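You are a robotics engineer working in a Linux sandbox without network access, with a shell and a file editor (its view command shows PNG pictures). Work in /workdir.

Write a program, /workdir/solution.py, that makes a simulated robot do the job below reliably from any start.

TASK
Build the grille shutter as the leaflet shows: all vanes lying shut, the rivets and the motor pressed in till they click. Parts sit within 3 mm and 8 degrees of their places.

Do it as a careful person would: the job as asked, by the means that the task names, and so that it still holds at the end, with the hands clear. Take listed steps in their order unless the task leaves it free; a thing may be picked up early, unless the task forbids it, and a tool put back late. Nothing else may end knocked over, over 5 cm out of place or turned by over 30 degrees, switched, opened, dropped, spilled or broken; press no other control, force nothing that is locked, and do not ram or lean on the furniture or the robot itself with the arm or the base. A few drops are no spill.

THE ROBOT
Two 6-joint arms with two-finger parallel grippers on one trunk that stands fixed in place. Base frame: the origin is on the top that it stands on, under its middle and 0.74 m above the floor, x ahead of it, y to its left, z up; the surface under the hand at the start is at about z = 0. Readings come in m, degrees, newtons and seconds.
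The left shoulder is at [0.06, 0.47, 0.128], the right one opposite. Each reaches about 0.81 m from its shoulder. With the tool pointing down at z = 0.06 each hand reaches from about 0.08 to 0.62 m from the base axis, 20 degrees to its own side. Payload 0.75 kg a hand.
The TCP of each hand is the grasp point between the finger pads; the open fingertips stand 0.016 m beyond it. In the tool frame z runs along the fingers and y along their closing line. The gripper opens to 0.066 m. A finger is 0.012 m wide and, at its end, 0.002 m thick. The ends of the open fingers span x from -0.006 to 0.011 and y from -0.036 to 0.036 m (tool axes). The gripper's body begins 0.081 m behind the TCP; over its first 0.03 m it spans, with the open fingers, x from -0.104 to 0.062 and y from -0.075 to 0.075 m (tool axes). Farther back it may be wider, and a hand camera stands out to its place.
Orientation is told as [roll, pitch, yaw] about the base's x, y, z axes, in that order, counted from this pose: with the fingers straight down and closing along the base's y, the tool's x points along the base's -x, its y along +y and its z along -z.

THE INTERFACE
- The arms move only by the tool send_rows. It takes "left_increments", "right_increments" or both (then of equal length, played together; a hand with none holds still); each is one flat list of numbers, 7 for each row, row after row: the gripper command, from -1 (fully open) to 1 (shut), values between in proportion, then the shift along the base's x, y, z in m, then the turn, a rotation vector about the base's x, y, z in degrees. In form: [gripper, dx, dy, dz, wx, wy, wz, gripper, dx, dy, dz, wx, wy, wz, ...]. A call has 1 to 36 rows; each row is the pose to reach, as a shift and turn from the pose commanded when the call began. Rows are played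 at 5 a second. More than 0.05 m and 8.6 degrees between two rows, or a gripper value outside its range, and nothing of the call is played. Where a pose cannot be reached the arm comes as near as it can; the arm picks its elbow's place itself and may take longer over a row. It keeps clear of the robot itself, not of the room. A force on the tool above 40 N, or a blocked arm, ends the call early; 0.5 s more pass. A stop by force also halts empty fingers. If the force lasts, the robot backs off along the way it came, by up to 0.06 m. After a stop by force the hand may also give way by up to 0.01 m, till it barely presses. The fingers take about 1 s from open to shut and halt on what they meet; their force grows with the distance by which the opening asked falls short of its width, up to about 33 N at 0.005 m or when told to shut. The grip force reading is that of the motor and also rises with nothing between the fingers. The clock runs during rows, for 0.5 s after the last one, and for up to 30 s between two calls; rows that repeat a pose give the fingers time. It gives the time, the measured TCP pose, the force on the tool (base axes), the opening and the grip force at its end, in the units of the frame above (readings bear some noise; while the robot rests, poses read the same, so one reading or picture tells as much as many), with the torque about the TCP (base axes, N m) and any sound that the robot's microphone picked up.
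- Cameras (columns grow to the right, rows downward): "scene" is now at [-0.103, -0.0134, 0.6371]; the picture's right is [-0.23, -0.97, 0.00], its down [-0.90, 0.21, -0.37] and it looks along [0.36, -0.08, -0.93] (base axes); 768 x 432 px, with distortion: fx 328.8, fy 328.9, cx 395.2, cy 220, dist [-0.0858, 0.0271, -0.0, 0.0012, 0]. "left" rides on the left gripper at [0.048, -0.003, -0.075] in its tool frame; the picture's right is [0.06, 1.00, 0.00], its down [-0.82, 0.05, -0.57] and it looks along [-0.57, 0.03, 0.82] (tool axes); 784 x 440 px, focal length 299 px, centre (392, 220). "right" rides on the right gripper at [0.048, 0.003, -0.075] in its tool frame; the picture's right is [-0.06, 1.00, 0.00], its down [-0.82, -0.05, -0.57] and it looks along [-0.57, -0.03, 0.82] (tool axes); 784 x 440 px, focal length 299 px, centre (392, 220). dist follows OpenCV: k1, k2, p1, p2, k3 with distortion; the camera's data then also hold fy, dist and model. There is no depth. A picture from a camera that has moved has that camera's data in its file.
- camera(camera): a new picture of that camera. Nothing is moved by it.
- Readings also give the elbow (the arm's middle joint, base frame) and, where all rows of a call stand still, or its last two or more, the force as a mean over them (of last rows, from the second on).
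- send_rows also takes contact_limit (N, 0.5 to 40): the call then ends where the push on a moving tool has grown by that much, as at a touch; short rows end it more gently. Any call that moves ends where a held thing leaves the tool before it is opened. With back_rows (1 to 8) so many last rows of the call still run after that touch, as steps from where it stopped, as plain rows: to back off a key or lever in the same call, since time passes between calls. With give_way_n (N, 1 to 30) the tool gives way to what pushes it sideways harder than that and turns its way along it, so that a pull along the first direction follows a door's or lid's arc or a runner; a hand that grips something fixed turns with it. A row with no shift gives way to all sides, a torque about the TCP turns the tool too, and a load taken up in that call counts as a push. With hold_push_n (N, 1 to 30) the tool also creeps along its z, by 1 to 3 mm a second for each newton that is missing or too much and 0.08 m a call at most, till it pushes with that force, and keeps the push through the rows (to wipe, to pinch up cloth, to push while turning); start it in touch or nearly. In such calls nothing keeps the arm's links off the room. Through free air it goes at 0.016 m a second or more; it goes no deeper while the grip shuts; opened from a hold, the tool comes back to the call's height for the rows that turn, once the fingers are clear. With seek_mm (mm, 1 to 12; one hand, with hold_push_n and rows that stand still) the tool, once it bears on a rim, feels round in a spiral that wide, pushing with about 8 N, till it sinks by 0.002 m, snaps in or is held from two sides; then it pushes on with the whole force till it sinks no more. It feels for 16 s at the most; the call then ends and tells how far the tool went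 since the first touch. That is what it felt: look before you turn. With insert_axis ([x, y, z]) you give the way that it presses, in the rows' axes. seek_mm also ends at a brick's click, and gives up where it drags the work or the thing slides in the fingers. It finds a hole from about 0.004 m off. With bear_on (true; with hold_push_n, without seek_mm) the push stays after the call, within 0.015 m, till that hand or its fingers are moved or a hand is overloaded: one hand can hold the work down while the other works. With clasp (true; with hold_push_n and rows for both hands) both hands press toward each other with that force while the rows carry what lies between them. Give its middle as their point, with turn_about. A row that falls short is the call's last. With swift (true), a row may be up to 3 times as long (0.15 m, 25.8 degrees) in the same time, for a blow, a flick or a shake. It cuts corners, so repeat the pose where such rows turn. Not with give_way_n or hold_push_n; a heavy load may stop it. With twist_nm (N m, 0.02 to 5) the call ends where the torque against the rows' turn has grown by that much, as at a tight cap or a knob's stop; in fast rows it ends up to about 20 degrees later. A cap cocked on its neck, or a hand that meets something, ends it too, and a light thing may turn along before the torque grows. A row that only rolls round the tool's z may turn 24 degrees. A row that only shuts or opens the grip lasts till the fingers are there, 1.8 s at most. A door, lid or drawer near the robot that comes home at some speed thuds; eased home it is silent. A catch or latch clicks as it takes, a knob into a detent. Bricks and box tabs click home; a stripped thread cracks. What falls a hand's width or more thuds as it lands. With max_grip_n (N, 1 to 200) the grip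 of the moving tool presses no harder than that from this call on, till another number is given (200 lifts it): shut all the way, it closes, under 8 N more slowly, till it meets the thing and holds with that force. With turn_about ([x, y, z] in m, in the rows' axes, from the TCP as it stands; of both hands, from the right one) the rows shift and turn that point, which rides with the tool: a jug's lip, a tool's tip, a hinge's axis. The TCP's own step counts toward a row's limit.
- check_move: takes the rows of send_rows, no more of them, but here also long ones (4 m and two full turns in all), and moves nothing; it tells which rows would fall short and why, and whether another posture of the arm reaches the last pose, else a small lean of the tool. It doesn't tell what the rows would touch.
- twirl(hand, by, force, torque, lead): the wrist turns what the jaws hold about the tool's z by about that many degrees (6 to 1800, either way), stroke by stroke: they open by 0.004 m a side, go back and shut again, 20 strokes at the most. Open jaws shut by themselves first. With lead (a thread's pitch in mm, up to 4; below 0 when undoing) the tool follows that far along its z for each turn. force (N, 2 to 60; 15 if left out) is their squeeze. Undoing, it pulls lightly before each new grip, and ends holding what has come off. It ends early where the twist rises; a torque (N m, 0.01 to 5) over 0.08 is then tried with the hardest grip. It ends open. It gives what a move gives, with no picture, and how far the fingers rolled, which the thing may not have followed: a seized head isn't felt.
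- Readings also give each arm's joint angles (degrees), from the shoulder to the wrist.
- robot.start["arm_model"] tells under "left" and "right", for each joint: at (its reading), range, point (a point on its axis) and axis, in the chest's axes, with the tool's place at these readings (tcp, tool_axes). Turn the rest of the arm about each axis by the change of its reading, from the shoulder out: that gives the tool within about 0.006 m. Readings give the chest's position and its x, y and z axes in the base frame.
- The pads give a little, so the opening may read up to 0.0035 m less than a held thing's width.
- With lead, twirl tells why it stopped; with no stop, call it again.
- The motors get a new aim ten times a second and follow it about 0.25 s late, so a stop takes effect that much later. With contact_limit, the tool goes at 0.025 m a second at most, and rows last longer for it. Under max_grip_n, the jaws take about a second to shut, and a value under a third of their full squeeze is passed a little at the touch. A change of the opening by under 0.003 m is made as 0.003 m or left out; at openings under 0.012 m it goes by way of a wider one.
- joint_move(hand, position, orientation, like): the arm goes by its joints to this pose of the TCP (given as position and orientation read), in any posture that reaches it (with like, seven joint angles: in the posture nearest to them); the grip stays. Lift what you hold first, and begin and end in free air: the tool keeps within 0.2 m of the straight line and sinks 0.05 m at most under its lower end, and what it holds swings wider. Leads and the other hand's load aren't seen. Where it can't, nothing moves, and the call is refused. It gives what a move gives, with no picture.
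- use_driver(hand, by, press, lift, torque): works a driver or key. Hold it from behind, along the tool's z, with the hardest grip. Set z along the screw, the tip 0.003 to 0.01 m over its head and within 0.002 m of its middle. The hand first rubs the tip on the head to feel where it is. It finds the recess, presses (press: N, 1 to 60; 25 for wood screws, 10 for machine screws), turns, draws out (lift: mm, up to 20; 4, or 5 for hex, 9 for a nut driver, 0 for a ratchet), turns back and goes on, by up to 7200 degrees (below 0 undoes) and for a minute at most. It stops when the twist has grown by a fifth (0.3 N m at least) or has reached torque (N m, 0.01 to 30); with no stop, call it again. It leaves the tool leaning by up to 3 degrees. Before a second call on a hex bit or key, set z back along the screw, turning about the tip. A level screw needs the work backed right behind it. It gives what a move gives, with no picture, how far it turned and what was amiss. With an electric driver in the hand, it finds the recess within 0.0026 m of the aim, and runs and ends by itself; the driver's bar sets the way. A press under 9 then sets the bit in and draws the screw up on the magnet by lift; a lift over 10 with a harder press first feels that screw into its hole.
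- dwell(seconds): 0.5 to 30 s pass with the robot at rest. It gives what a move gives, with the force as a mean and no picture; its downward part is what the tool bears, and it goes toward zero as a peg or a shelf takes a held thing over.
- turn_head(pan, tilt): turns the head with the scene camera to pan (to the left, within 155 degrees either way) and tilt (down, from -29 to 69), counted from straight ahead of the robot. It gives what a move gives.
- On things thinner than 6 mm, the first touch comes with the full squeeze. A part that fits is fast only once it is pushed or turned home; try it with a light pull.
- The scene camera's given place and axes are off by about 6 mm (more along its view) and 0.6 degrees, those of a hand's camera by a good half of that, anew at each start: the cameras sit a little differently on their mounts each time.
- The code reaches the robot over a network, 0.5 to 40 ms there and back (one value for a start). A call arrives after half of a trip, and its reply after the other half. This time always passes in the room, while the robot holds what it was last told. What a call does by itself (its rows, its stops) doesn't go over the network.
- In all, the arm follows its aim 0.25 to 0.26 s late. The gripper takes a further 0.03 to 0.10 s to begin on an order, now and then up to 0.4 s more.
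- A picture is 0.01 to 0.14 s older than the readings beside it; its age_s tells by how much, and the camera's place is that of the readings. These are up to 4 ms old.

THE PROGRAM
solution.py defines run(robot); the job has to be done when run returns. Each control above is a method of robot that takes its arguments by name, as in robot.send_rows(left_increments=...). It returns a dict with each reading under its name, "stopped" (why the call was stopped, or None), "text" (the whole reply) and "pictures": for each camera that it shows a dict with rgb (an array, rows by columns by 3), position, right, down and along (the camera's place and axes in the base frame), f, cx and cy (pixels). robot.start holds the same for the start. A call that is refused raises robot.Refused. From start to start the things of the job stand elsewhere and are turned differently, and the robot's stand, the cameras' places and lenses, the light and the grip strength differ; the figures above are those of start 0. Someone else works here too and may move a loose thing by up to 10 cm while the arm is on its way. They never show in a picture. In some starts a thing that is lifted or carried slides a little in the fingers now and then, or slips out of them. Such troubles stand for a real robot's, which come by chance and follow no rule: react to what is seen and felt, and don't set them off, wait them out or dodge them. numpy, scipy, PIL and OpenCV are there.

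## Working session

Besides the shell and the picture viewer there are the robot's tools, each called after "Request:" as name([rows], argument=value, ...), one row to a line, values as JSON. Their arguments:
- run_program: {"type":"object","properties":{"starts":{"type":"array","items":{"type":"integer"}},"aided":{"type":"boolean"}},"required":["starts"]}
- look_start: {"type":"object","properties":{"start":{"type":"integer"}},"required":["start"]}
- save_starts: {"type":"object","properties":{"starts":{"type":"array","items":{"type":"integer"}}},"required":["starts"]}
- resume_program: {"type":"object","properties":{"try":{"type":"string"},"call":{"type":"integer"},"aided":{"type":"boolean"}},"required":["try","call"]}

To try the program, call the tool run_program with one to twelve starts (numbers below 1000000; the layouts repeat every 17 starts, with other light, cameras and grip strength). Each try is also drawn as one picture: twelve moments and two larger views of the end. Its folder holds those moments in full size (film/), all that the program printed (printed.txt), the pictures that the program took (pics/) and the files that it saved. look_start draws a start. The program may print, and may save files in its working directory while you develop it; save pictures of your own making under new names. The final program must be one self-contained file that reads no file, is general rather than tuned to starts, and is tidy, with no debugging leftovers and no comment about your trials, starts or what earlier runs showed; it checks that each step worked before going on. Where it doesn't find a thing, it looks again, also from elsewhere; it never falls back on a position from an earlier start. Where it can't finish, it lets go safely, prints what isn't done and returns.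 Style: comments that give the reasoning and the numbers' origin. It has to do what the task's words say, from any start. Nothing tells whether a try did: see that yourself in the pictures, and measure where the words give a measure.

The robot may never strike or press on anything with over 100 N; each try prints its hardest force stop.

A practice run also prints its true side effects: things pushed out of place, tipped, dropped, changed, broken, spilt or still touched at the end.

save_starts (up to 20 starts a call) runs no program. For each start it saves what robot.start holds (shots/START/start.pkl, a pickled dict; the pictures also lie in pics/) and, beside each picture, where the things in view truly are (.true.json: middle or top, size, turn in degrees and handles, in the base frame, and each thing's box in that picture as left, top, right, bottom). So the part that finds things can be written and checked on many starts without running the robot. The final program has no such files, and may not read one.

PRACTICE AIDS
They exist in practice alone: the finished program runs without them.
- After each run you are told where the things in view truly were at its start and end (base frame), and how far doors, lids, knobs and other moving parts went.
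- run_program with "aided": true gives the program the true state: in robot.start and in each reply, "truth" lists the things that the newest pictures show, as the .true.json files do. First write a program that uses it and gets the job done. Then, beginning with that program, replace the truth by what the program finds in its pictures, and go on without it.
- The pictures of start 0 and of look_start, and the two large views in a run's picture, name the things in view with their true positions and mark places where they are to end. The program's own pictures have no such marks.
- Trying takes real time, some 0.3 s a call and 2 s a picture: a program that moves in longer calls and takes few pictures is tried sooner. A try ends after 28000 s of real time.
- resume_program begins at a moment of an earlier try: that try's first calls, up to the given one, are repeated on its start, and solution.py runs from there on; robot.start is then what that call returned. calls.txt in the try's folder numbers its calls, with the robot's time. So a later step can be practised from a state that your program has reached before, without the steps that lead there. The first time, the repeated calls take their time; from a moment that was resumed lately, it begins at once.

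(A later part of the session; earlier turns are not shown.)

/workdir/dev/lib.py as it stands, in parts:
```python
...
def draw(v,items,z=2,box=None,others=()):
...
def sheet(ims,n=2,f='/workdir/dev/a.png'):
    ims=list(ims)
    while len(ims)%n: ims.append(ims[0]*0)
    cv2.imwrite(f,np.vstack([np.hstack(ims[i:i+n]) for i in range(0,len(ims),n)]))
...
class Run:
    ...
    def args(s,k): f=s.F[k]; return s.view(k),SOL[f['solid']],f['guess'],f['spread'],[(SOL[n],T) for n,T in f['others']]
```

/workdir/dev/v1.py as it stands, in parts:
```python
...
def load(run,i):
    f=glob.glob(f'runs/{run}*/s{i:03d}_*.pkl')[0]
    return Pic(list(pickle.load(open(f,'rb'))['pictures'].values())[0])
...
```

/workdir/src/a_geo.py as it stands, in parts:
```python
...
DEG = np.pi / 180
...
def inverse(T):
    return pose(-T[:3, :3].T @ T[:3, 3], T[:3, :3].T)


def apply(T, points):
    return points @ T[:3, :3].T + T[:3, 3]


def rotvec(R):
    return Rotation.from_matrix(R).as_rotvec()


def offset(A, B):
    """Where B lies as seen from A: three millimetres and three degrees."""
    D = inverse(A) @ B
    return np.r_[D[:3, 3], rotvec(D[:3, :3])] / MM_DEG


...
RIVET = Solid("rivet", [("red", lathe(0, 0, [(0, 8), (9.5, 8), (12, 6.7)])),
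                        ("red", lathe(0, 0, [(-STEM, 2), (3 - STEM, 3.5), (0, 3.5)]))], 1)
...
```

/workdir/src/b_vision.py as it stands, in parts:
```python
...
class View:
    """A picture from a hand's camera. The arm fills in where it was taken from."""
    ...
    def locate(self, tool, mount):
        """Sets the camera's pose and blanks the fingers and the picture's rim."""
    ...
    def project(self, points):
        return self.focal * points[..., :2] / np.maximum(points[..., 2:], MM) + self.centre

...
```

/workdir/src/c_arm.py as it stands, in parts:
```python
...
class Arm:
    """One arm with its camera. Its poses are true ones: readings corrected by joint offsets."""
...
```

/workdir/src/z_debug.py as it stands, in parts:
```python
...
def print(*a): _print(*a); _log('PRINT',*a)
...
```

```bash
cd /workdir && cat src/d_job.py src/z_debug.py dev/build.sh dev/lib.py dev/show.py dev/x1.py
```

```text
# -------------------------------------------------------------------------------- the job

# A tool pointing down on a part, closing along the part's x, with its camera on the -y side.
ACROSS = turn(z=90) @ DOWN
CARRY = 55  # mm of air under a carried part; the tallest thing passed is 44 mm high


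def pinch(x, y, z, yaw=0):
    """The tool's pose on a part, with the fingertips at this point of it."""
    return shift(x, y, z + FINGERTIP) @ turn(z=yaw) @ ACROSS


@dataclass(eq=False)
class Part:
    name: str
    solid: Solid
    side: str          # the arm on whose side it lies
    seat: np.ndarray   # its pose in the frame
    grip: np.ndarray
    width: float       # mm between the fingers
    entry: float       # mm above its seat at which it first meets the work
    pressed: bool = False


PARTS = [
    *(Part(f"vane {k + 1}", VANE if k else DRIVE, "left", shift(x, 0, NOTCH_FLOOR),
           pinch(0, -14, 9), 12, RAIL_TOP - NOTCH_FLOOR) for k, x in enumerate(NOTCHES)),
    *(Part(f"{name} keeper bar", BAR, "right", shift(RIVET_X, y, RAIL_TOP),
           pinch(8, 0, 3, 90), 16, PIN_TOP - RAIL_TOP)
      for name, y in (("far", RAIL_Y), ("near", -RAIL_Y))),
    *(Part(f"{name} rivet", RIVET, "right", shift(RIVET_X, y, RAIL_TOP + BAR_TOP),
           pinch(0, 0, 2.5), 16, STEM, True) for name, y in (("far", RAIL_Y), ("near", -RAIL_Y))),
    Part("motor", MOTOR, "right", shift(NOTCHES[0], TRAY_Y, TRAY_FLOOR), pinch(0, 0, 18), 44,
         13, True),
]


class Job:
    def __init__(self, robot):
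        self.robot = robot
        self.arms = {side: Arm(robot, side) for side in ("left", "right")}
        self.frame = None
        self.fitted = []

    def assembly(self):
        return [(FRAME, self.frame)] + [(part.solid, self.frame @ part.seat) for part in self.fitted]

    def survey(self, solid):
        for arm in self.arms.values():
            arm.park()
        rest = shift(z=HOLDER_TOP if solid is RIVET else 0)
        picture = self.robot.camera(camera="scene")["pictures"]["scene"]
        return Overview(picture, 0.8 * apply(rest, solid.corners)[:, 2].max()).find(solid, rest)

    def calibrate(self, arm):
        rough = self.frame = self.survey(FRAME)[0][1]
        sightings = []
        for spec in ((90, 10, 0, 0.28), (90, 35, 0, 0.30), (170, 25, 0, 0.22), (135, 10, 15, 0.16),
                     (45, 15, 30, 0.2), (0, 25, 10, 0.27), (0, 35, 0, 0.17), (0, 8, 0, 0.16)):
            target = arm.sighting(self.frame[:3, 3], *spec)
            if not arm.reaches(target):
                continue
            arm.travel(target, 0)
            view = arm.look()
            found = fit(view, FRAME, self.frame, (18, 18, 12, 3, 3, 5))
            if found.quality > 0.6:
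                sightings.append((view, found))
                self.frame = arm.calibrate(sightings, rough)
        arm.table_hue = np.median([view.colours.hue for view, _ in sightings], axis=0)

    def fetch(self, part, arm):
        T = self.survey(part.solid)[0][1]
        if part.solid is BAR and T[1, 0] > 0:
            T = T @ turn(z=180)
        if part.solid in (RIVET, MOTOR):
            T = T @ turn(z=-90 - heading(T))
        arm.set_opening(66)
        arm.travel(raised(T @ part.grip, 70))
        view = arm.look()
        def around(T): return [(SOCKET, T)] if part.solid is RIVET else []
        found = max((fit(view, part.solid, T @ turn(z=a), (12, 12, 2, 1, 1, 10 if part.solid is not RIVET else .01), around(T))
                     for a in (range(0, 360, 30) if part.solid is MOTOR else [0])), key=lambda f: f.quality)
        T = found.pose
        arm.set_opening(part.width + 20)
        depth = (part.solid.corners[:, 2].max() - part.grip[2, 3]) / MM + FINGERTIP
        arm.move(raised(T @ part.grip, depth + 10))
        arm.settle(raised(T @ part.grip, depth + 8), (2, 2, 3, 1, 1, 1))
        T = fit(arm.look(), part.solid, T, (3, 3, 1.5, .5, .5, 2 if part.solid is not RIVET else .01), around(T)).pose
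        arm.move(raised(T @ part.grip, 1), stride=8)
        arm.settle(T @ part.grip, (.8, .8, .7, .6, .6, .8))
        arm.fingers(0)
        held = inverse(arm.tool) @ T
        arm.move(raised(arm.tool, 30), raised(arm.tool, CARRY), stride=12)
        return self.in_hand(part, arm.look(), held)

    def in_hand(self, part, view, held):
        spread = np.r_[abs(held[:3, :3].T) @ (3, 1.5, 2), abs(held[:3, :3].T) @ (1, 3, 1)]
        if part.solid is RIVET:
            spread[5] = 0.01
        return inverse(view.tool) @ fit(view, part.solid, view.tool @ held, spread, self.assembly()).pose

    def place(self, part, arm, held):
        def target(height):
            return raised(self.frame @ part.seat @ inverse(held), height)
        arm.travel(target(part.entry + 22), arm.tool[2, 3] / MM)
        for height, spread in ((22, (5, 5, 2, .4, .4, 2)), (4, (1.5, 1.5, 1, .2, .2, .5))):
            arm.settle(target(part.entry + height), (2, 2, 2, 1, 1, 1))
            view = arm.look()
            self.frame = fit(view, FRAME, self.frame, spread, self.assembly()[1:] + [(part.solid, view.tool @ held)]).pose
            held = self.in_hand(part, view, held)
        arm.settle(target(part.entry + 2.5), (.35, .6, 1.2, .5, .5, .3))
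        arm.move(target(2.5 if part.solid is DRIVE else 0), stride=4)
        if part.pressed:
            base = arm.aim
            push = -arm.forward(arm.joints)[1][2] / STIFFNESS
            for force in (8, 16, 24, 30):
                arm.play([base + push * (force - k) for k in (4, 2, 0)])
                if "click" in arm.reply["text"]:
                    break
            arm.play([(arm.aim + arm.joints) / 2, arm.joints])
        self.in_hand(part, arm.look(), held)
        arm.fingers(part.width + 10)
        arm.move(raised(arm.tool, 25), stride=8)
        arm.set_opening(66)
        arm.move(raised(arm.tool, 20))
        view = arm.look()
        self.fitted.append(part)
        self.frame = fit(view, FRAME, self.frame, (3, 3, 1, .3, .3, 1), self.assembly()[1:]).pose
        found = fit(view, part.solid, self.frame @ part.seat, (2, 2, 3, 2, 2, 2), self.assembly()[:-1])
        print(part.name, offset(self.frame @ part.seat, found.pose).round(1))


def run(robot):
    job = Job(robot)
    robot.turn_head(pan=0, tilt=68)
    for side, arm in job.arms.items():
        job.calibrate(arm)
        for part in PARTS:
            if part.side == side:
                job.place(part, arm, job.fetch(part, arm))


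# ======== DEBUG
import pickle as _pk, sys as _sys, traceback as _tb, time as _time
np.set_printoptions(suppress=True,linewidth=250,precision=2)
_L=[]; _N=[0,0]; _F=[]; _V=[]
def _log(*a): _L.append(' '.join(str(x) for x in a))
def _who():
    f=_sys._getframe(2); s=[]
    while f and f.f_code.co_name!='run':
        if f.f_code.co_name[0] not in '<_': s.append(f.f_code.co_name)
        f=f.f_back
    return '<'.join(s[:3])
_fit=fit
def _fit2(view,solid,guess,spread,others=(),**k):
    r=_fit(view,solid,guess,spread,others,**k)
    _log(f'   F{len(_F)} pic{view.n}',_who(),solid.name,'q%.2f'%r.quality,'d',offset(guess,r.pose),'at',r.pose[:3,3]*1e3,'%.1f'%heading(r.pose))
    _F.append(dict(n=view.n,side=view.side,tool=view.tool,camera=view.camera,opening=view.opening,hue=view.colours.hue,solid=solid.name,guess=guess,spread=spread,others=[(s.name,T) for s,T in others],pose=r.pose,q=r.quality,joints=view.joints,k=k))
    return r
fit=_fit2
_look=Arm.look
def _look2(s):
    v=_look(s); v.n=_N[0]; _V.append(v.n); v.side=s.side; return v
Arm.look=_look2
_play=Arm.play
def _play2(s,aims,**o):
    try: _play(s,aims,**o)
    finally:
        r=s.reply; T=s.tool
        ex={k:v for k,v in r.items() if not k.startswith(('left_','right_','chest','head','left joints allow','right joints allow')) and k not in('text','time','pictures','truth','arm_model') and v is not None}
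        _log(f'c{_N[0]} t{r["time"]:.0f}',s.side[0],_who(),len(aims),(T[:3,3]*1e3).round(1),Rotation.from_matrix((T@DOWN)[:3,:3]).as_euler('xyz',degrees=True).round(1),'F',r[s.side+'_force'],'w%.1f'%(s.opening*1e3),r[s.side+'_grasp_force'],ex or '')
        _P.append(dict(n=_N[0],who=_who(),side=s.side,q=s.joints,aim=s.aim,aims=aims,F=r[s.side+'_force']+r[s.side+'_moment'],J=s.forward(s.joints)[1],T=T))
_P=[]
Arm.play=_play2
_cal=Arm.calibrate
def _cal2(s,si,fr):
    p=_cal(s,si,fr); _log('  CAL',s.offsets/DEG,s.mount[:3,3]*1e3,'rms',np.sqrt(np.mean([offset(p,f.pose)**2 for v,f in si],0))); return p
Arm.calibrate=_cal2
_find=Overview.find
def _find2(s,solid,*a,**k):
    r=_find(s,solid,*a,**k); _log('  SURVEY',_N[0],solid.name,[('%.2f'%c,*(T[:2,3]*1e3).round().tolist(),round(heading(T))) for c,T in r]); return r
Overview.find=_find2
class _R:
    def __init__(s,r): s.r=r; s.start=r.start; s.Refused=r.Refused
    def __getattr__(s,k):
        def f(**a):
            _N[0]+=1; r=getattr(s.r,k)(**a)
            if k=='check_move' and 'fall short' in r['text']: _log('  CHECK',r['text'][:200])
            return r
        return f
_print=print
def print(*a): _print(*a); _log('PRINT',*a)
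_run=run
def run(robot):
    try: _run(_R(robot))
    except Exception: print(_tb.format_exc()[-900:])
    finally:
        _print('calls',_N[0],'cpu %.0f'%_time.process_time())
        open('log.txt','w').write('\n'.join(_L)+'\n'); _pk.dump((_F,_P,_V),open('fits.pkl','wb'))
cd /workdir; if [ "$1" = final ]; then cat src/[a-y]_*.py > solution.py; else cat src/[a-z]_*.py $1 > solution.py; fi; python -c "import ast;ast.parse(open('solution.py').read())"
import glob,pickle,json,sys,time
for _f in sorted(glob.glob('/workdir/src/[a-y]_*.py')): exec(compile(open(_f).read(),_f,'exec'))
np.set_printoptions(suppress=True,linewidth=200,precision=2)
NAME={'shutter frame':(FRAME,(2,-19.7,0)),'drive vane':(DRIVE,(-15,-7,0)),'shutter vane':(VANE,(-15,0,0)),'keeper bar':(BAR,(0,0,0)),'push rivet':(RIVET,(0,0,26)),'shutter motor':(MOTOR,(0,-5,0))}
def tpose(t): return pose((*t['centre'][:2],0))@turn(z=t['yaw'])@shift(*NAME[t['name']][1])
def truth(i): return [(NAME[t['name']][0],tpose(t)) for t in json.load(open(f'/workdir/shots/{i}/pics/000_scene.true.json'))['things'] if t['name'] in NAME]
def draw(v,items,z=2,box=None,others=()):
    im=cv2.resize((255*(v.image[...,::-1].clip(0,255)/255.)**.7).astype(np.uint8),None,fx=z,fy=z,interpolation=cv2.INTER_CUBIC)
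    m=cv2.resize(v.free.astype(np.uint8),None,fx=z,fy=z); cv2.drawContours(im,cv2.findContours(m,cv2.RETR_LIST,2)[0],-1,(255,255,0),1)
    for k,(S,T) in enumerate(items):
        o=Outline(v,S,T,list(others)+items[:k]+items[k+1:])
        if not len(o.pixels): continue
        f,w=o.search(2)
        for u,ok,c in zip(o.pixels,(abs(f)<1.3)&(w>.15),o.contrasting): cv2.circle(im,tuple(np.rint(((u+.5)*z-.5)*8).astype(int)),8,(0,200,0) if ok else (0,0,255) if c else (255,0,255),-1,cv2.LINE_AA,3)
    if box: im=im[box[1]*z:box[3]*z,box[0]*z:box[2]*z]
    return im
def sheet(ims,n=2,f='/workdir/dev/a.png'):
    ims=list(ims)
    while len(ims)%n: ims.append(ims[0]*0)
    cv2.imwrite(f,np.vstack([np.hstack(ims[i:i+n]) for i in range(0,len(ims),n)]))
SOL={s.name:s for s in list(globals().values()) if isinstance(s,Solid)}
class Run:
    def __init__(s,name):
        s.d=glob.glob(f'/workdir/runs/{name}')[0]; s.F,s.P=pickle.load(open(s.d+'/fits.pkl','rb'))[:2]
        ns=sorted({f['n'] for f in s.F}); fs=sorted([f for f in glob.glob(s.d+'/pics/*.png') if 'scene' not in f and '/000_' not in f],key=lambda f:int(f.split('/')[-1].split('_')[0]))
        x=pickle.load(open(s.d+'/fits.pkl','rb'))
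        if len(x)>2: ns=x[2]
        s.file=dict(zip(ns,fs))
    def view(s,k):
        f=s.F[k]; p=dict(rgb=cv2.imread(s.file[f['n']])[...,::-1],f=298.8,cx=392,cy=220)
        v=View(p,f['joints'],f['opening'],f['hue']); v.locate(f['tool'],inverse(f['tool'])@f['camera']); return v
    def args(s,k): f=s.F[k]; return s.view(k),SOL[f['solid']],f['guess'],f['spread'],[(SOL[n],T) for n,T in f['others']]
exec(open('/workdir/dev/lib.py').read())
# show.py run k,k,k [mode: full|mid|zoom] [refit]
mode=sys.argv[3] if len(sys.argv)>3 else 'full'; ims=[]
for rn,ks in zip(sys.argv[1].split(';'),sys.argv[2].split(';')):
  r=Run(rn)
  for k in eval(ks+','):
    v,S,g,sp,o=r.args(k); T=r.F[k]['pose']
    if 'refit' in sys.argv: f=fit(v,S,g,sp,o); T=f.pose; print(k,'%.2f'%f.quality,offset(g,T))
    z,box={'full':(1,None),'mid':(2,(242,0,542,220)),'zoom':(4,(332,90,452,220))}[mode]
    im=draw(v,[] if 'raw' in sys.argv else [(S,T)],z,box,o).copy(); cv2.putText(im,str(k),(5,im.shape[0]-8),0,.7,(0,0,255),2); ims.append(im)
sheet(ims,min(len(ims),{'full':2,'mid':3,'zoom':4}[mode]))
def _run(robot):
    job=Job(robot); robot.turn_head(pan=0,tilt=68); L,R=job.arms['left'],job.arms['right']
    job.calibrate(L); job.calibrate(R); out={}
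    for part in (PARTS[6],PARTS[8],PARTS[4]):
        held=job.fetch(part,R); back=R.tool
        R.travel(pose((.2,-.02,.17))@turn(z=0)@DOWN,150)
        c=apply(R.tool@held,np.zeros(3))
        for spec in ((90,70,0,.17),(90,92,0,.17)):
            T=L.sighting(c,*spec)
            if L.reaches(T):
                L.travel(T,0); v=L.look(); fit(v,part.solid,R.tool@held,(8,8,8,2,2,2))
        L.move(shift(y=80,z=30)@L.tool); L.park()
        R.travel(back,100); R.move(raised(back,-CARRY+24)); R.settle(raised(back,-CARRY+23),(.4,.4,1,.5,.5,.5)); R.move(raised(back,-CARRY+3),stride=5); R.fingers(66); R.move(back)
    R.travel(pose((.2,0,.08))@DOWN); rng=np.random.default_rng(0); u0=R.aim; D=[]
    for mode,sig,n,rows in (('a',.5,70,1),('b',.5,50,4),('c',.12,50,1)):
        for i in range(n):
            u=u0+rng.standard_normal(6)*sig*DEG*[1,1.6,1.4,1,1,1]; R.play([u]*rows); D.append((mode,u-u0,R.joints-u0))
    _pk.dump(D,open('D.pkl','wb'))
```

```bash
cd /workdir; grep -n " F[0-9]" runs/013_start0/log.txt | sed -n 15,45p | cut -c1-200
```

```text
49:   F14 pic51 calibrate frame q0.93 d [ 0.59  1.3  -0.33  0.24 -0.08 -0.25] at [169.72 -45.41  -0.33] -98.2
52:   F15 pic54 calibrate frame q0.89 d [ 0.28 -0.18 -0.51  0.41  0.12 -0.13] at [168.37 -44.72  -0.51] -98.2
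57:   F16 pic58 fetch rivet q1.00 d [-13.34  -0.85  -1.28   0.01   0.21   0.  ] at [ 221.15 -282.66   24.72] -90.0
59:   F17 pic60 fetch rivet q1.00 d [ 0.58 -0.63  2.11 -0.05  0.1   0.  ] at [ 220.52 -283.25   26.83] -90.0
68:   F18 pic69 in_hand<fetch rivet q1.00 d [ 0.08  1.06 -1.72 -0.24  0.05  0.  ] at [ 221.01 -281.79   80.26] -90.0
71:   F19 pic73  rivet q0.74 d [ 6.91  0.18  2.12  0.3   0.28 -0.07] at [203.16 -27.4  143.84] -90.2
73:   F20 pic76  rivet q0.71 d [ 5.73 -0.21  3.39  0.74 -0.17 -0.08] at [202.77 -26.2  145.09] -90.2
88:   F21 pic91 fetch motor q0.97 d [-16.41  -5.04   1.25   0.63   0.07  14.62] at [ 308.61 -272.08    1.25] -75.4
89:   F22 pic91 fetch motor q0.97 d [-16.73   3.84   1.25   0.62  -0.08 -15.37] at [ 308.61 -272.07    1.25] -75.4
90:   F23 pic91 fetch motor q0.97 d [-12.58  11.71   1.25   0.61  -0.22 -45.36] at [ 308.61 -272.06    1.25] -75.4
91:   F24 pic91 fetch motor q0.39 d [ 1.35 12.35 -0.74 -0.73  2.25 14.32] at [ 315.   -276.13   -0.74] 14.3
92:   F25 pic91 fetch motor q0.39 d [  7.32   9.94  -0.69  -0.28   2.36 -15.66] at [ 315.02 -276.21   -0.69] 14.3
93:   F26 pic91 fetch motor q0.78 d [11.68 12.56  1.34 -0.64 -0.22 44.61] at [ 308.62 -272.09    1.34] 104.6
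94:   F27 pic91 fetch motor q0.78 d [16.4   5.04  1.34 -0.65 -0.06 14.62] at [ 308.61 -272.08    1.34] 104.6
95:   F28 pic91 fetch motor q0.78 d [ 16.74  -3.84   1.34  -0.65   0.07 -15.36] at [ 308.61 -272.07    1.34] 104.6
96:   F29 pic91 fetch motor q0.78 d [ 12.59 -11.71   1.34  -0.64   0.22 -45.35] at [ 308.6  -272.05    1.34] 104.6
97:   F30 pic91 fetch motor q0.35 d [  1.39 -23.26  -1.41  -0.17  -2.39  14.82] at [ 312.26 -265.23   -1.41] -165.2
98:   F31 pic91 fetch motor q0.31 d [ -7.73  -9.46  -3.99  -0.01  -2.49 -15.62] at [ 315.61 -276.43   -3.99] -165.6
99:   F32 pic91 fetch motor q0.97 d [-11.68 -12.55   1.25   0.62   0.2   44.61] at [ 308.62 -272.1     1.25] -75.4
101:   F33 pic93 fetch motor q0.88 d [ 0.12 -0.07 -0.32  0.13  0.1  -0.04] at [ 308.58 -272.21    0.93] -75.4
107:   F34 pic99 in_hand<fetch motor q0.90 d [ 0.09  0.15  0.69  0.13  0.03 -0.1 ] at [ 309.3  -270.79   56.33] -75.1
110:   F35 pic103  motor q0.72 d [ 2.35  0.41  0.2  -0.12 -2.08 -2.36] at [200.49 -21.01 133.53] -91.5
112:   F36 pic106  motor q0.62 d [ 3.46  0.73  0.36 -0.46  2.66 -1.2 ] at [200.82 -22.11 133.71] -90.3
133:   F37 pic127 fetch keeper bar q1.00 d [-7.75 -0.6  -2.42 -0.03 -0.15  3.31] at [  -8.58 -260.35   -2.42] -101.7
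137:   F38 pic131 fetch keeper bar q0.00 d [ 0.7   0.29 -0.02 -0.    0.    0.06] at [  -8.43 -261.1    -2.44] -101.6
144:   F39 pic138 in_hand<fetch keeper bar q0.01 d [-1.54 -1.77  0.24  0.16 -0.58 -0.27] at [ -10.79 -258.99   53.86] -102.0
147:   F40 pic142  keeper bar q0.23 d [-13.35 -14.19 -14.6   -1.6    3.24  -0.09] at [219.85   0.4  128.19] 179.4
149:   F41 pic145  keeper bar q0.08 d [ 3.51  6.27 15.94  0.52 -2.02 -0.39] at [202.89 -19.05 159.33] 179.0
```

View /workdir/start0/pics/000_scene.png

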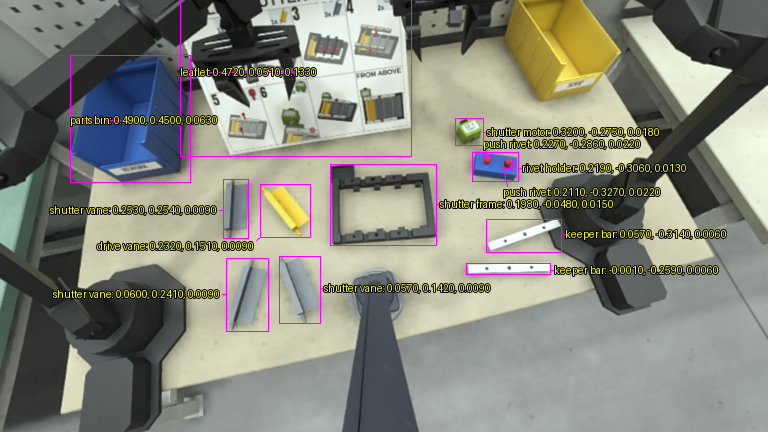

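```bash
cd /workdir && cat > dev/s1.py <<'E'
exec(open('/workdir/dev/lib.py').read())
r=Run('013_start0'); ims=[]
for k in (19,20,35,36):
    v,S,g,sp,o=r.args(k); T=r.F[k]['pose']
    c=v.project(apply(inverse(v.camera)@T,S.middle)).astype(int)
    h=40 if S is RIVET else 80; z=10 if S is RIVET else 5
    ims.append(draw(v,[],z,(c[0]-h,c[1]-h,c[0]+h,c[1]+h)))
sheet(ims,2)
E
python dev/s1.py
```

```text
(no output)
```

View /workdir/dev/a.png

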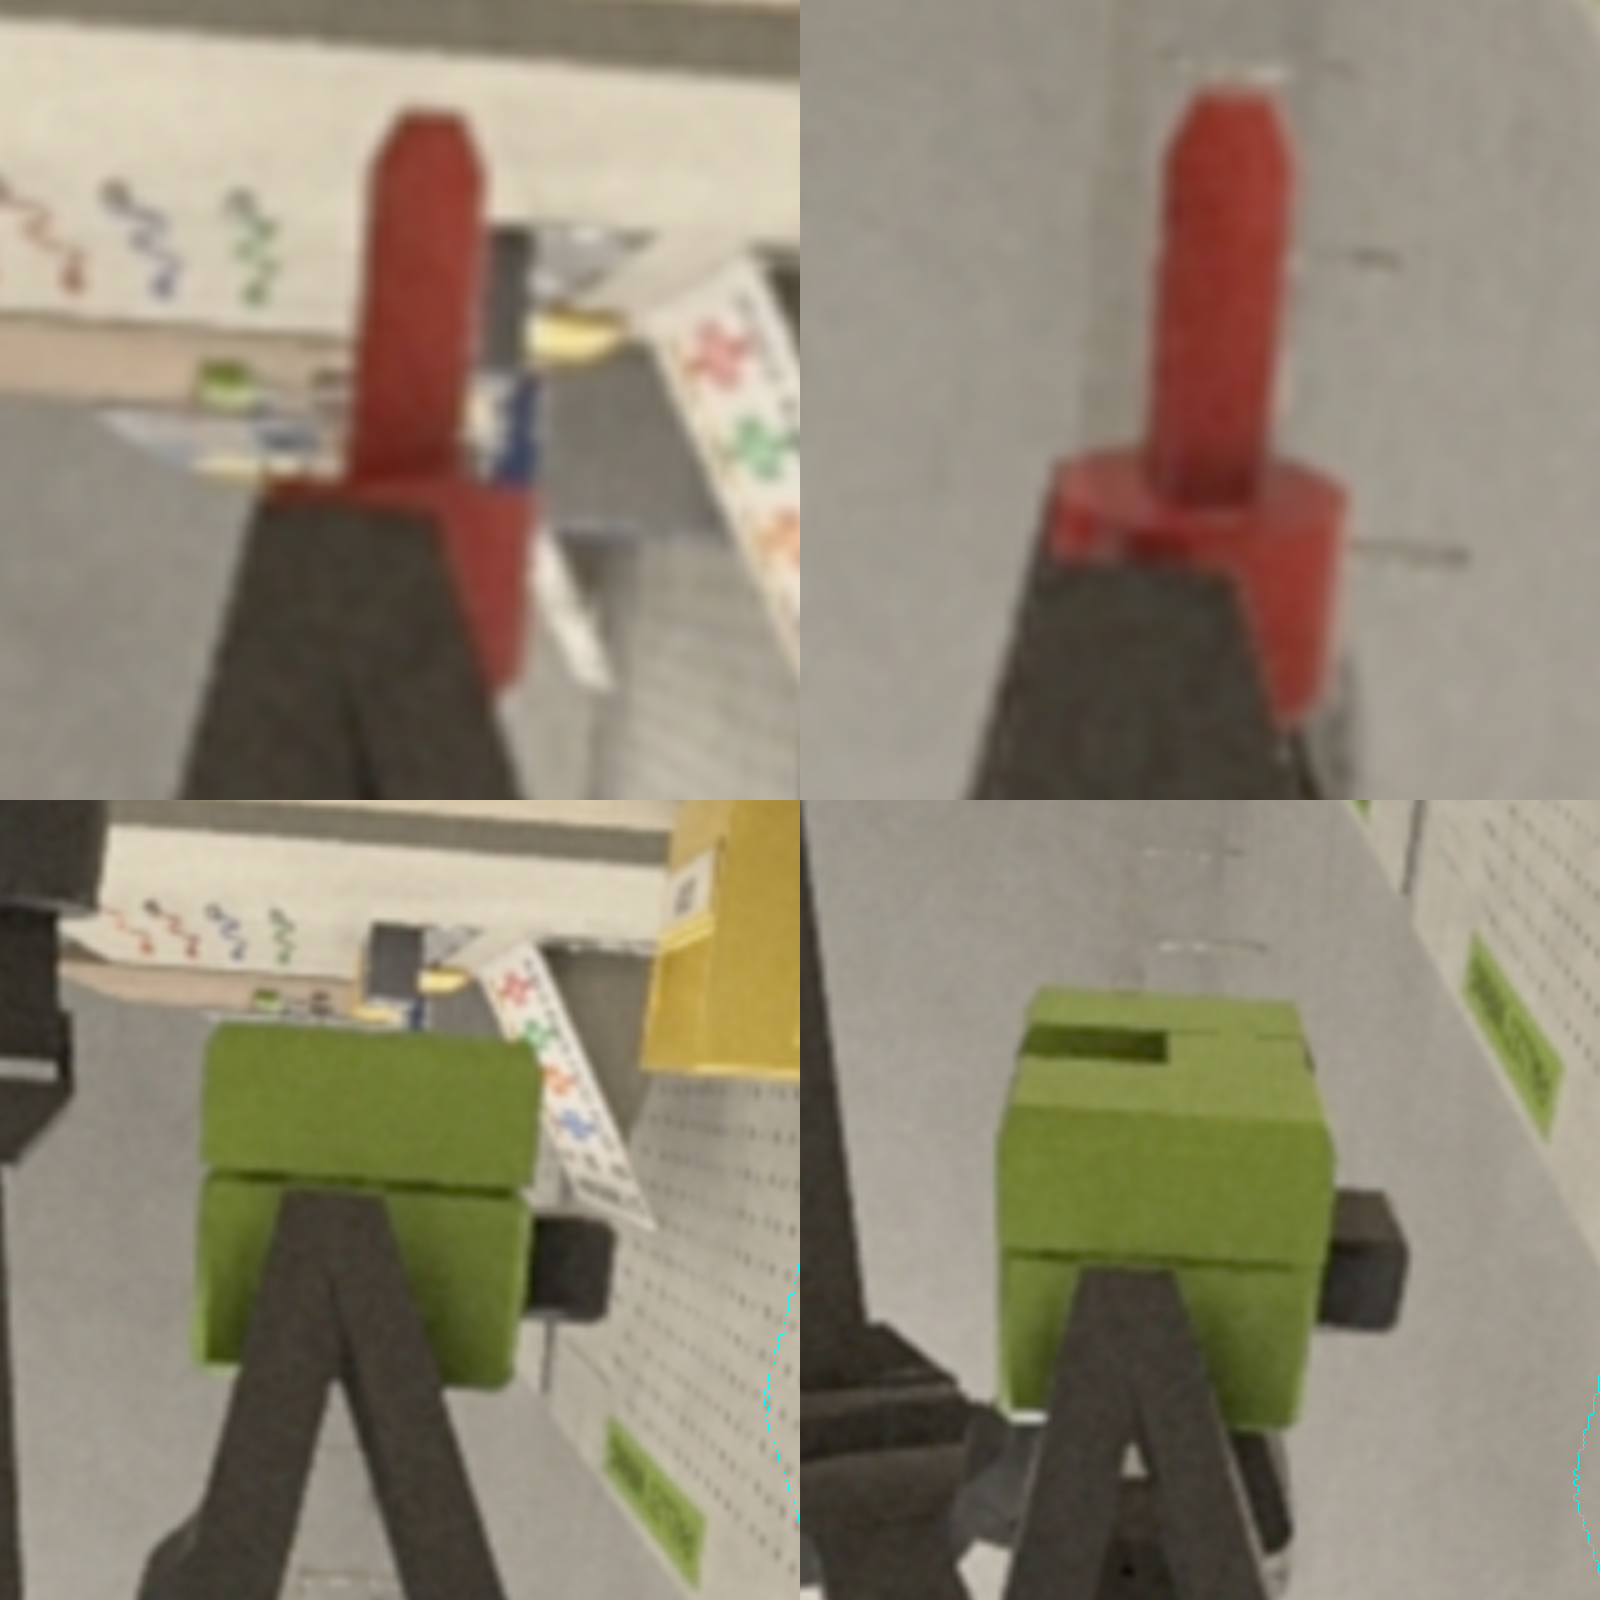

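```bash
cd /workdir && cat > dev/s1.py <<'E'
exec(open('/workdir/dev/lib.py').read())
r=Run('013_start0'); ims=[]
for k in (18,34):
    f=r.F[k]; print((inverse(f['tool'])@f['pose'])[:3,3]*1e3,(inverse(f['tool'])@f['guess'])[:3,3]*1e3,(inverse(f['tool'])@f['camera'])[:3,3]*1e3)
r=Run('012_start12')
for k,f in enumerate(r.F):
    if f['opening']<0.02 and f['solid']!='frame': print(k,f['solid'],'%.2f'%f['q'],(inverse(f['tool'])@f['pose'])[:3,3]*1e3,(inverse(f['tool'])@f['guess'])[:3,3]*1e3)
E
python dev/s1.py; grep CAL runs/013_start0/log.txt | sed -n '8p;16p';  grep CAL runs/012_start12/log.txt | sed -n '8p;16p'; python dev/show.py "013_start0;012_start12" "18,34;77,78" full
```

```text
[-0.2  -0.5  20.61] [ 0.87 -0.43 18.89] [ 46.82   5.32 -70.31]
[ 0.08 -0.21 33.46] [ 0.23 -0.12 34.15] [ 46.82   5.32 -70.31]
10 drive vane 0.99 [-13.8    0.84  25.27] [-13.7    0.13  25.36]
12 drive vane 0.99 [-13.81   0.9   25.25] [-13.8    0.84  25.27]
14 drive vane 0.98 [-13.83   0.87  25.25] [-13.81   0.9   25.25]
15 drive vane 0.99 [-13.86   0.91  25.11] [-13.83   0.87  25.25]
20 vane 0.98 [-13.28   0.77  24.46] [-14.04  -0.52  24.48]
22 vane 0.96 [-13.27   0.81  24.55] [-13.28   0.77  24.46]
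24 vane 0.99 [-13.24   0.85  24.48] [-13.27   0.81  24.55]
25 vane 0.87 [-13.27   0.86  24.5 ] [-13.24   0.85  24.48]
30 vane 0.01 [-14.41  -1.34  23.38] [-14.42  -1.18  23.36]
32 vane 0.19 [-11.91   3.58  24.75] [-14.41  -1.34  23.38]
34 vane 0.10 [-11.94   3.26  25.82] [-11.91   3.58  24.75]
35 vane 0.20 [-9.94  4.72 27.09] [-11.94   3.26  25.82]
40 vane 0.99 [-14.77   1.02  25.77] [-13.81   0.38  25.68]
42 vane 0.90 [-14.7    1.04  25.59] [-14.77   1.02  25.77]
44 vane 0.87 [-14.72   1.02  25.6 ] [-14.7    1.04  25.59]
45 vane 0.66 [-15.28   1.65  23.74] [-14.72   1.02  25.6 ]
58 keeper bar 0.84 [-8.72  0.44 19.87] [-8.58 -0.51 19.77]
60 keeper bar 0.70 [-8.7   0.48 19.6 ] [-8.72  0.44 19.87]
62 keeper bar 0.74 [-8.71  0.48 19.57] [-8.7   0.48 19.6 ]
63 keeper bar 0.74 [-8.64  0.46 19.51] [-8.71  0.48 19.57]
68 keeper bar 0.86 [-7.33  0.51 18.54] [-7.35  0.07 18.37]
70 keeper bar 0.91 [-7.3   0.49 18.55] [-7.33  0.51 18.54]
72 keeper bar 0.95 [-7.34  0.48 18.6 ] [-7.3   0.49 18.55]
73 keeper bar 0.96 [-7.34  0.49 18.57] [-7.34  0.48 18.6 ]
78 rivet 1.00 [-1.33  0.52 21.47] [-0.5  -0.22 18.32]
80 rivet 0.87 [-2.12  0.29 22.51] [-1.33  0.52 21.47]
82 rivet 0.69 [-3.26  0.29 23.82] [-2.12  0.29 22.51]
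83 rivet 0.00 [-3.26  0.29 23.82] [-3.26  0.29 23.82]
  CAL [ 0.83 -0.02  0.1  -0.1   1.12  0.83] [ 49.98  -2.69 -72.83] rms [0.17 0.12 0.14 0.04 0.05 0.04]
  CAL [ 1.02 -0.39 -0.16 -0.49  1.37  2.68] [ 46.82   5.32 -70.31] rms [0.12 0.4  0.38 0.18 0.18 0.08]
  CAL [ 2.82  0.46 -0.04 -3.74 -1.61  0.38] [ 50.16  -5.38 -78.29] rms [0.23 0.2  0.22 0.1  0.08 0.06]
```

View /workdir/dev/a.png

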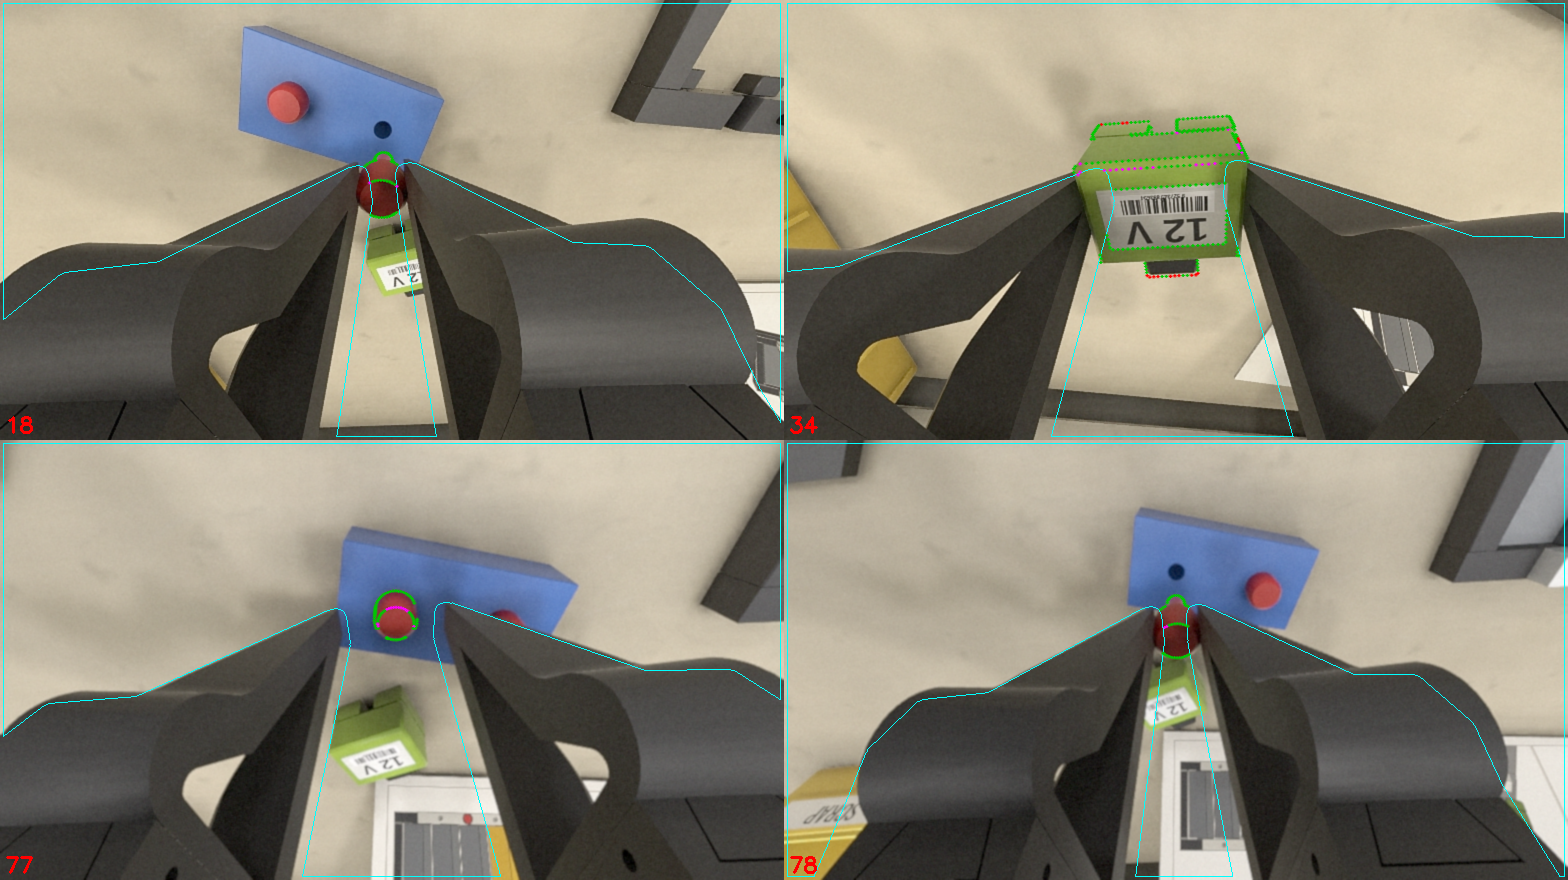

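```bash
cd /workdir && cat > dev/s1.py <<'E'
exec(open('/workdir/dev/lib.py').read())
class Rb: pass
ims=[]
for i in (0,3,7):
  rb=Rb(); rb.start=pickle.load(open(f'shots/{i}/start.pkl','rb'))
  for side in ('left','right'):
    a=Arm(rb,side); v=View(rb.start['pictures'][side],a.joints,a.opening,None); v.locate(a.tool,a.mount)
    print(i,side,a.mount[:3,3]*1e3,rotvec(a.mount[:3,:3])/DEG,v.focal,a.opening)
    ims.append(draw(v,[],1))
sheet(ims,2)
E
python dev/s1.py
```

```text
0 left [ 48.83  -2.2  -74.26] [-28.05 -26.5   83.55] 298.8 0.066
0 right [ 47.99   2.78 -73.73] [-26.84 -28.6   90.15] 298.8 0.066
3 left [ 47.85  -3.91 -74.5 ] [-28.12 -26.4   83.6 ] 298.8 0.0661
3 right [ 47.83   3.04 -73.57] [-26.9  -28.5   90.16] 298.8 0.0661
7 left [ 47.62  -1.98 -74.69] [-28.09 -26.43  83.58] 298.8 0.0661
7 right [ 48.03   2.89 -74.11] [-26.88 -28.53  90.17] 298.8 0.0661
```

View /workdir/dev/a.png

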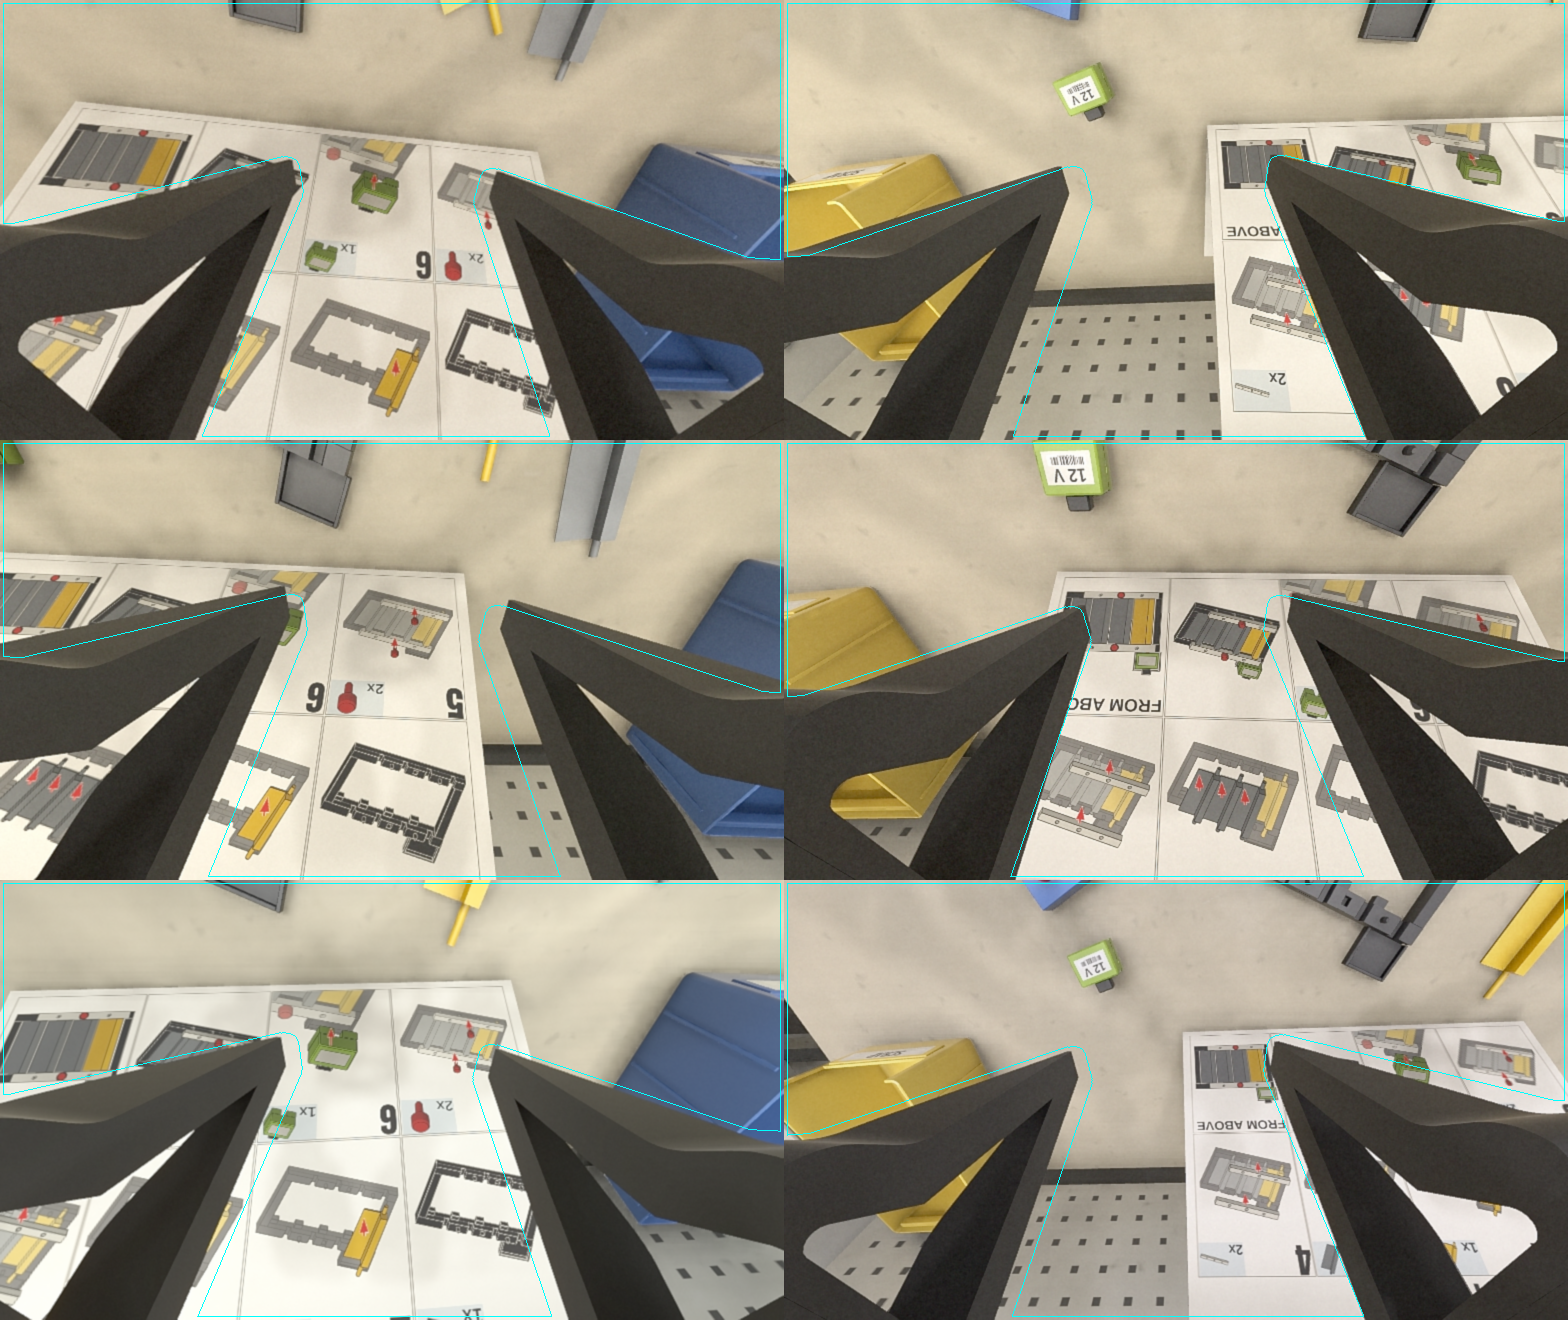

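```bash
cd /workdir && cat > dev/s1.py <<'E'
exec(open('/workdir/dev/lib.py').read())
for i in (0,3):
  s=pickle.load(open(f'shots/{i}/start.pkl','rb'))
  for side in ('left','right'): print(s['arm_model'][side]['tcp'],s[side+'_position'],s['pictures'][side]['position'],s['chest position'],s['chest axes'])
for n in ('013_start0','012_start12'):
  r=Run(n); P={p['n']:p for p in r.P}
  for side in ('left','right'):
    D=np.array([offset(P[f['n']-1]['T'],f['tool']) for f in r.F[16:] if f['n']-1 in P and f['side']==side==P[f['n']-1]['side']])
    print(n,side,len(D),D.mean(0),D.std(0),abs(D).max(0))
E
python dev/s1.py
```

```text
[0.3362, 0.1074, 0.083] [0.3361, 0.1075, 0.2111] [0.29 0.1  0.29] [0.0001, 0.0001, 0.128] [[1.0, 0.0004, 0.0], [-0.0004, 1.0, 0.0], [0.0, 0.0, 1.0]]
[0.3074, -0.1737, 0.1393] [0.3076, -0.1736, 0.2672] [ 0.26 -0.17  0.34] [0.0001, 0.0001, 0.128] [[1.0, 0.0004, 0.0], [-0.0004, 1.0, 0.0], [0.0, 0.0, 1.0]]
[0.344, 0.0744, 0.0819] [0.344, 0.0745, 0.21] [0.3  0.07 0.28] [-0.0001, 0.0, 0.128] [[1.0, 0.0004, 0.0], [-0.0004, 1.0, 0.0], [0.0, 0.0, 1.0]]
[0.316, -0.1554, 0.0837] [0.316, -0.1553, 0.2116] [ 0.27 -0.15  0.29] [-0.0001, 0.0, 0.128] [[1.0, 0.0004, 0.0], [-0.0004, 1.0, 0.0], [0.0, 0.0, 1.0]]
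013_start0 left 6 [-0.56 -1.22 -0.89 -0.08 -0.04  0.05] [0.14 0.07 0.14 0.05 0.01 0.01] [0.83 1.32 1.11 0.18 0.06 0.07]
013_start0 right 20 [-0.03  0.03 -0.05  0.01  0.05  0.01] [0.14 0.17 0.14 0.03 0.03 0.03] [0.34 0.5  0.38 0.08 0.12 0.08]
012_start12 left 32 [-0.    0.02  0.06  0.01  0.   -0.01] [0.29 0.2  0.19 0.02 0.03 0.03] [0.7  0.57 0.43 0.05 0.08 0.06]
012_start12 right 40 [ 0.12 -0.25 -0.13  0.02 -0.02 -0.01] [0.2  0.24 0.16 0.03 0.03 0.03] [0.84 0.98 0.59 0.09 0.09 0.06]
```

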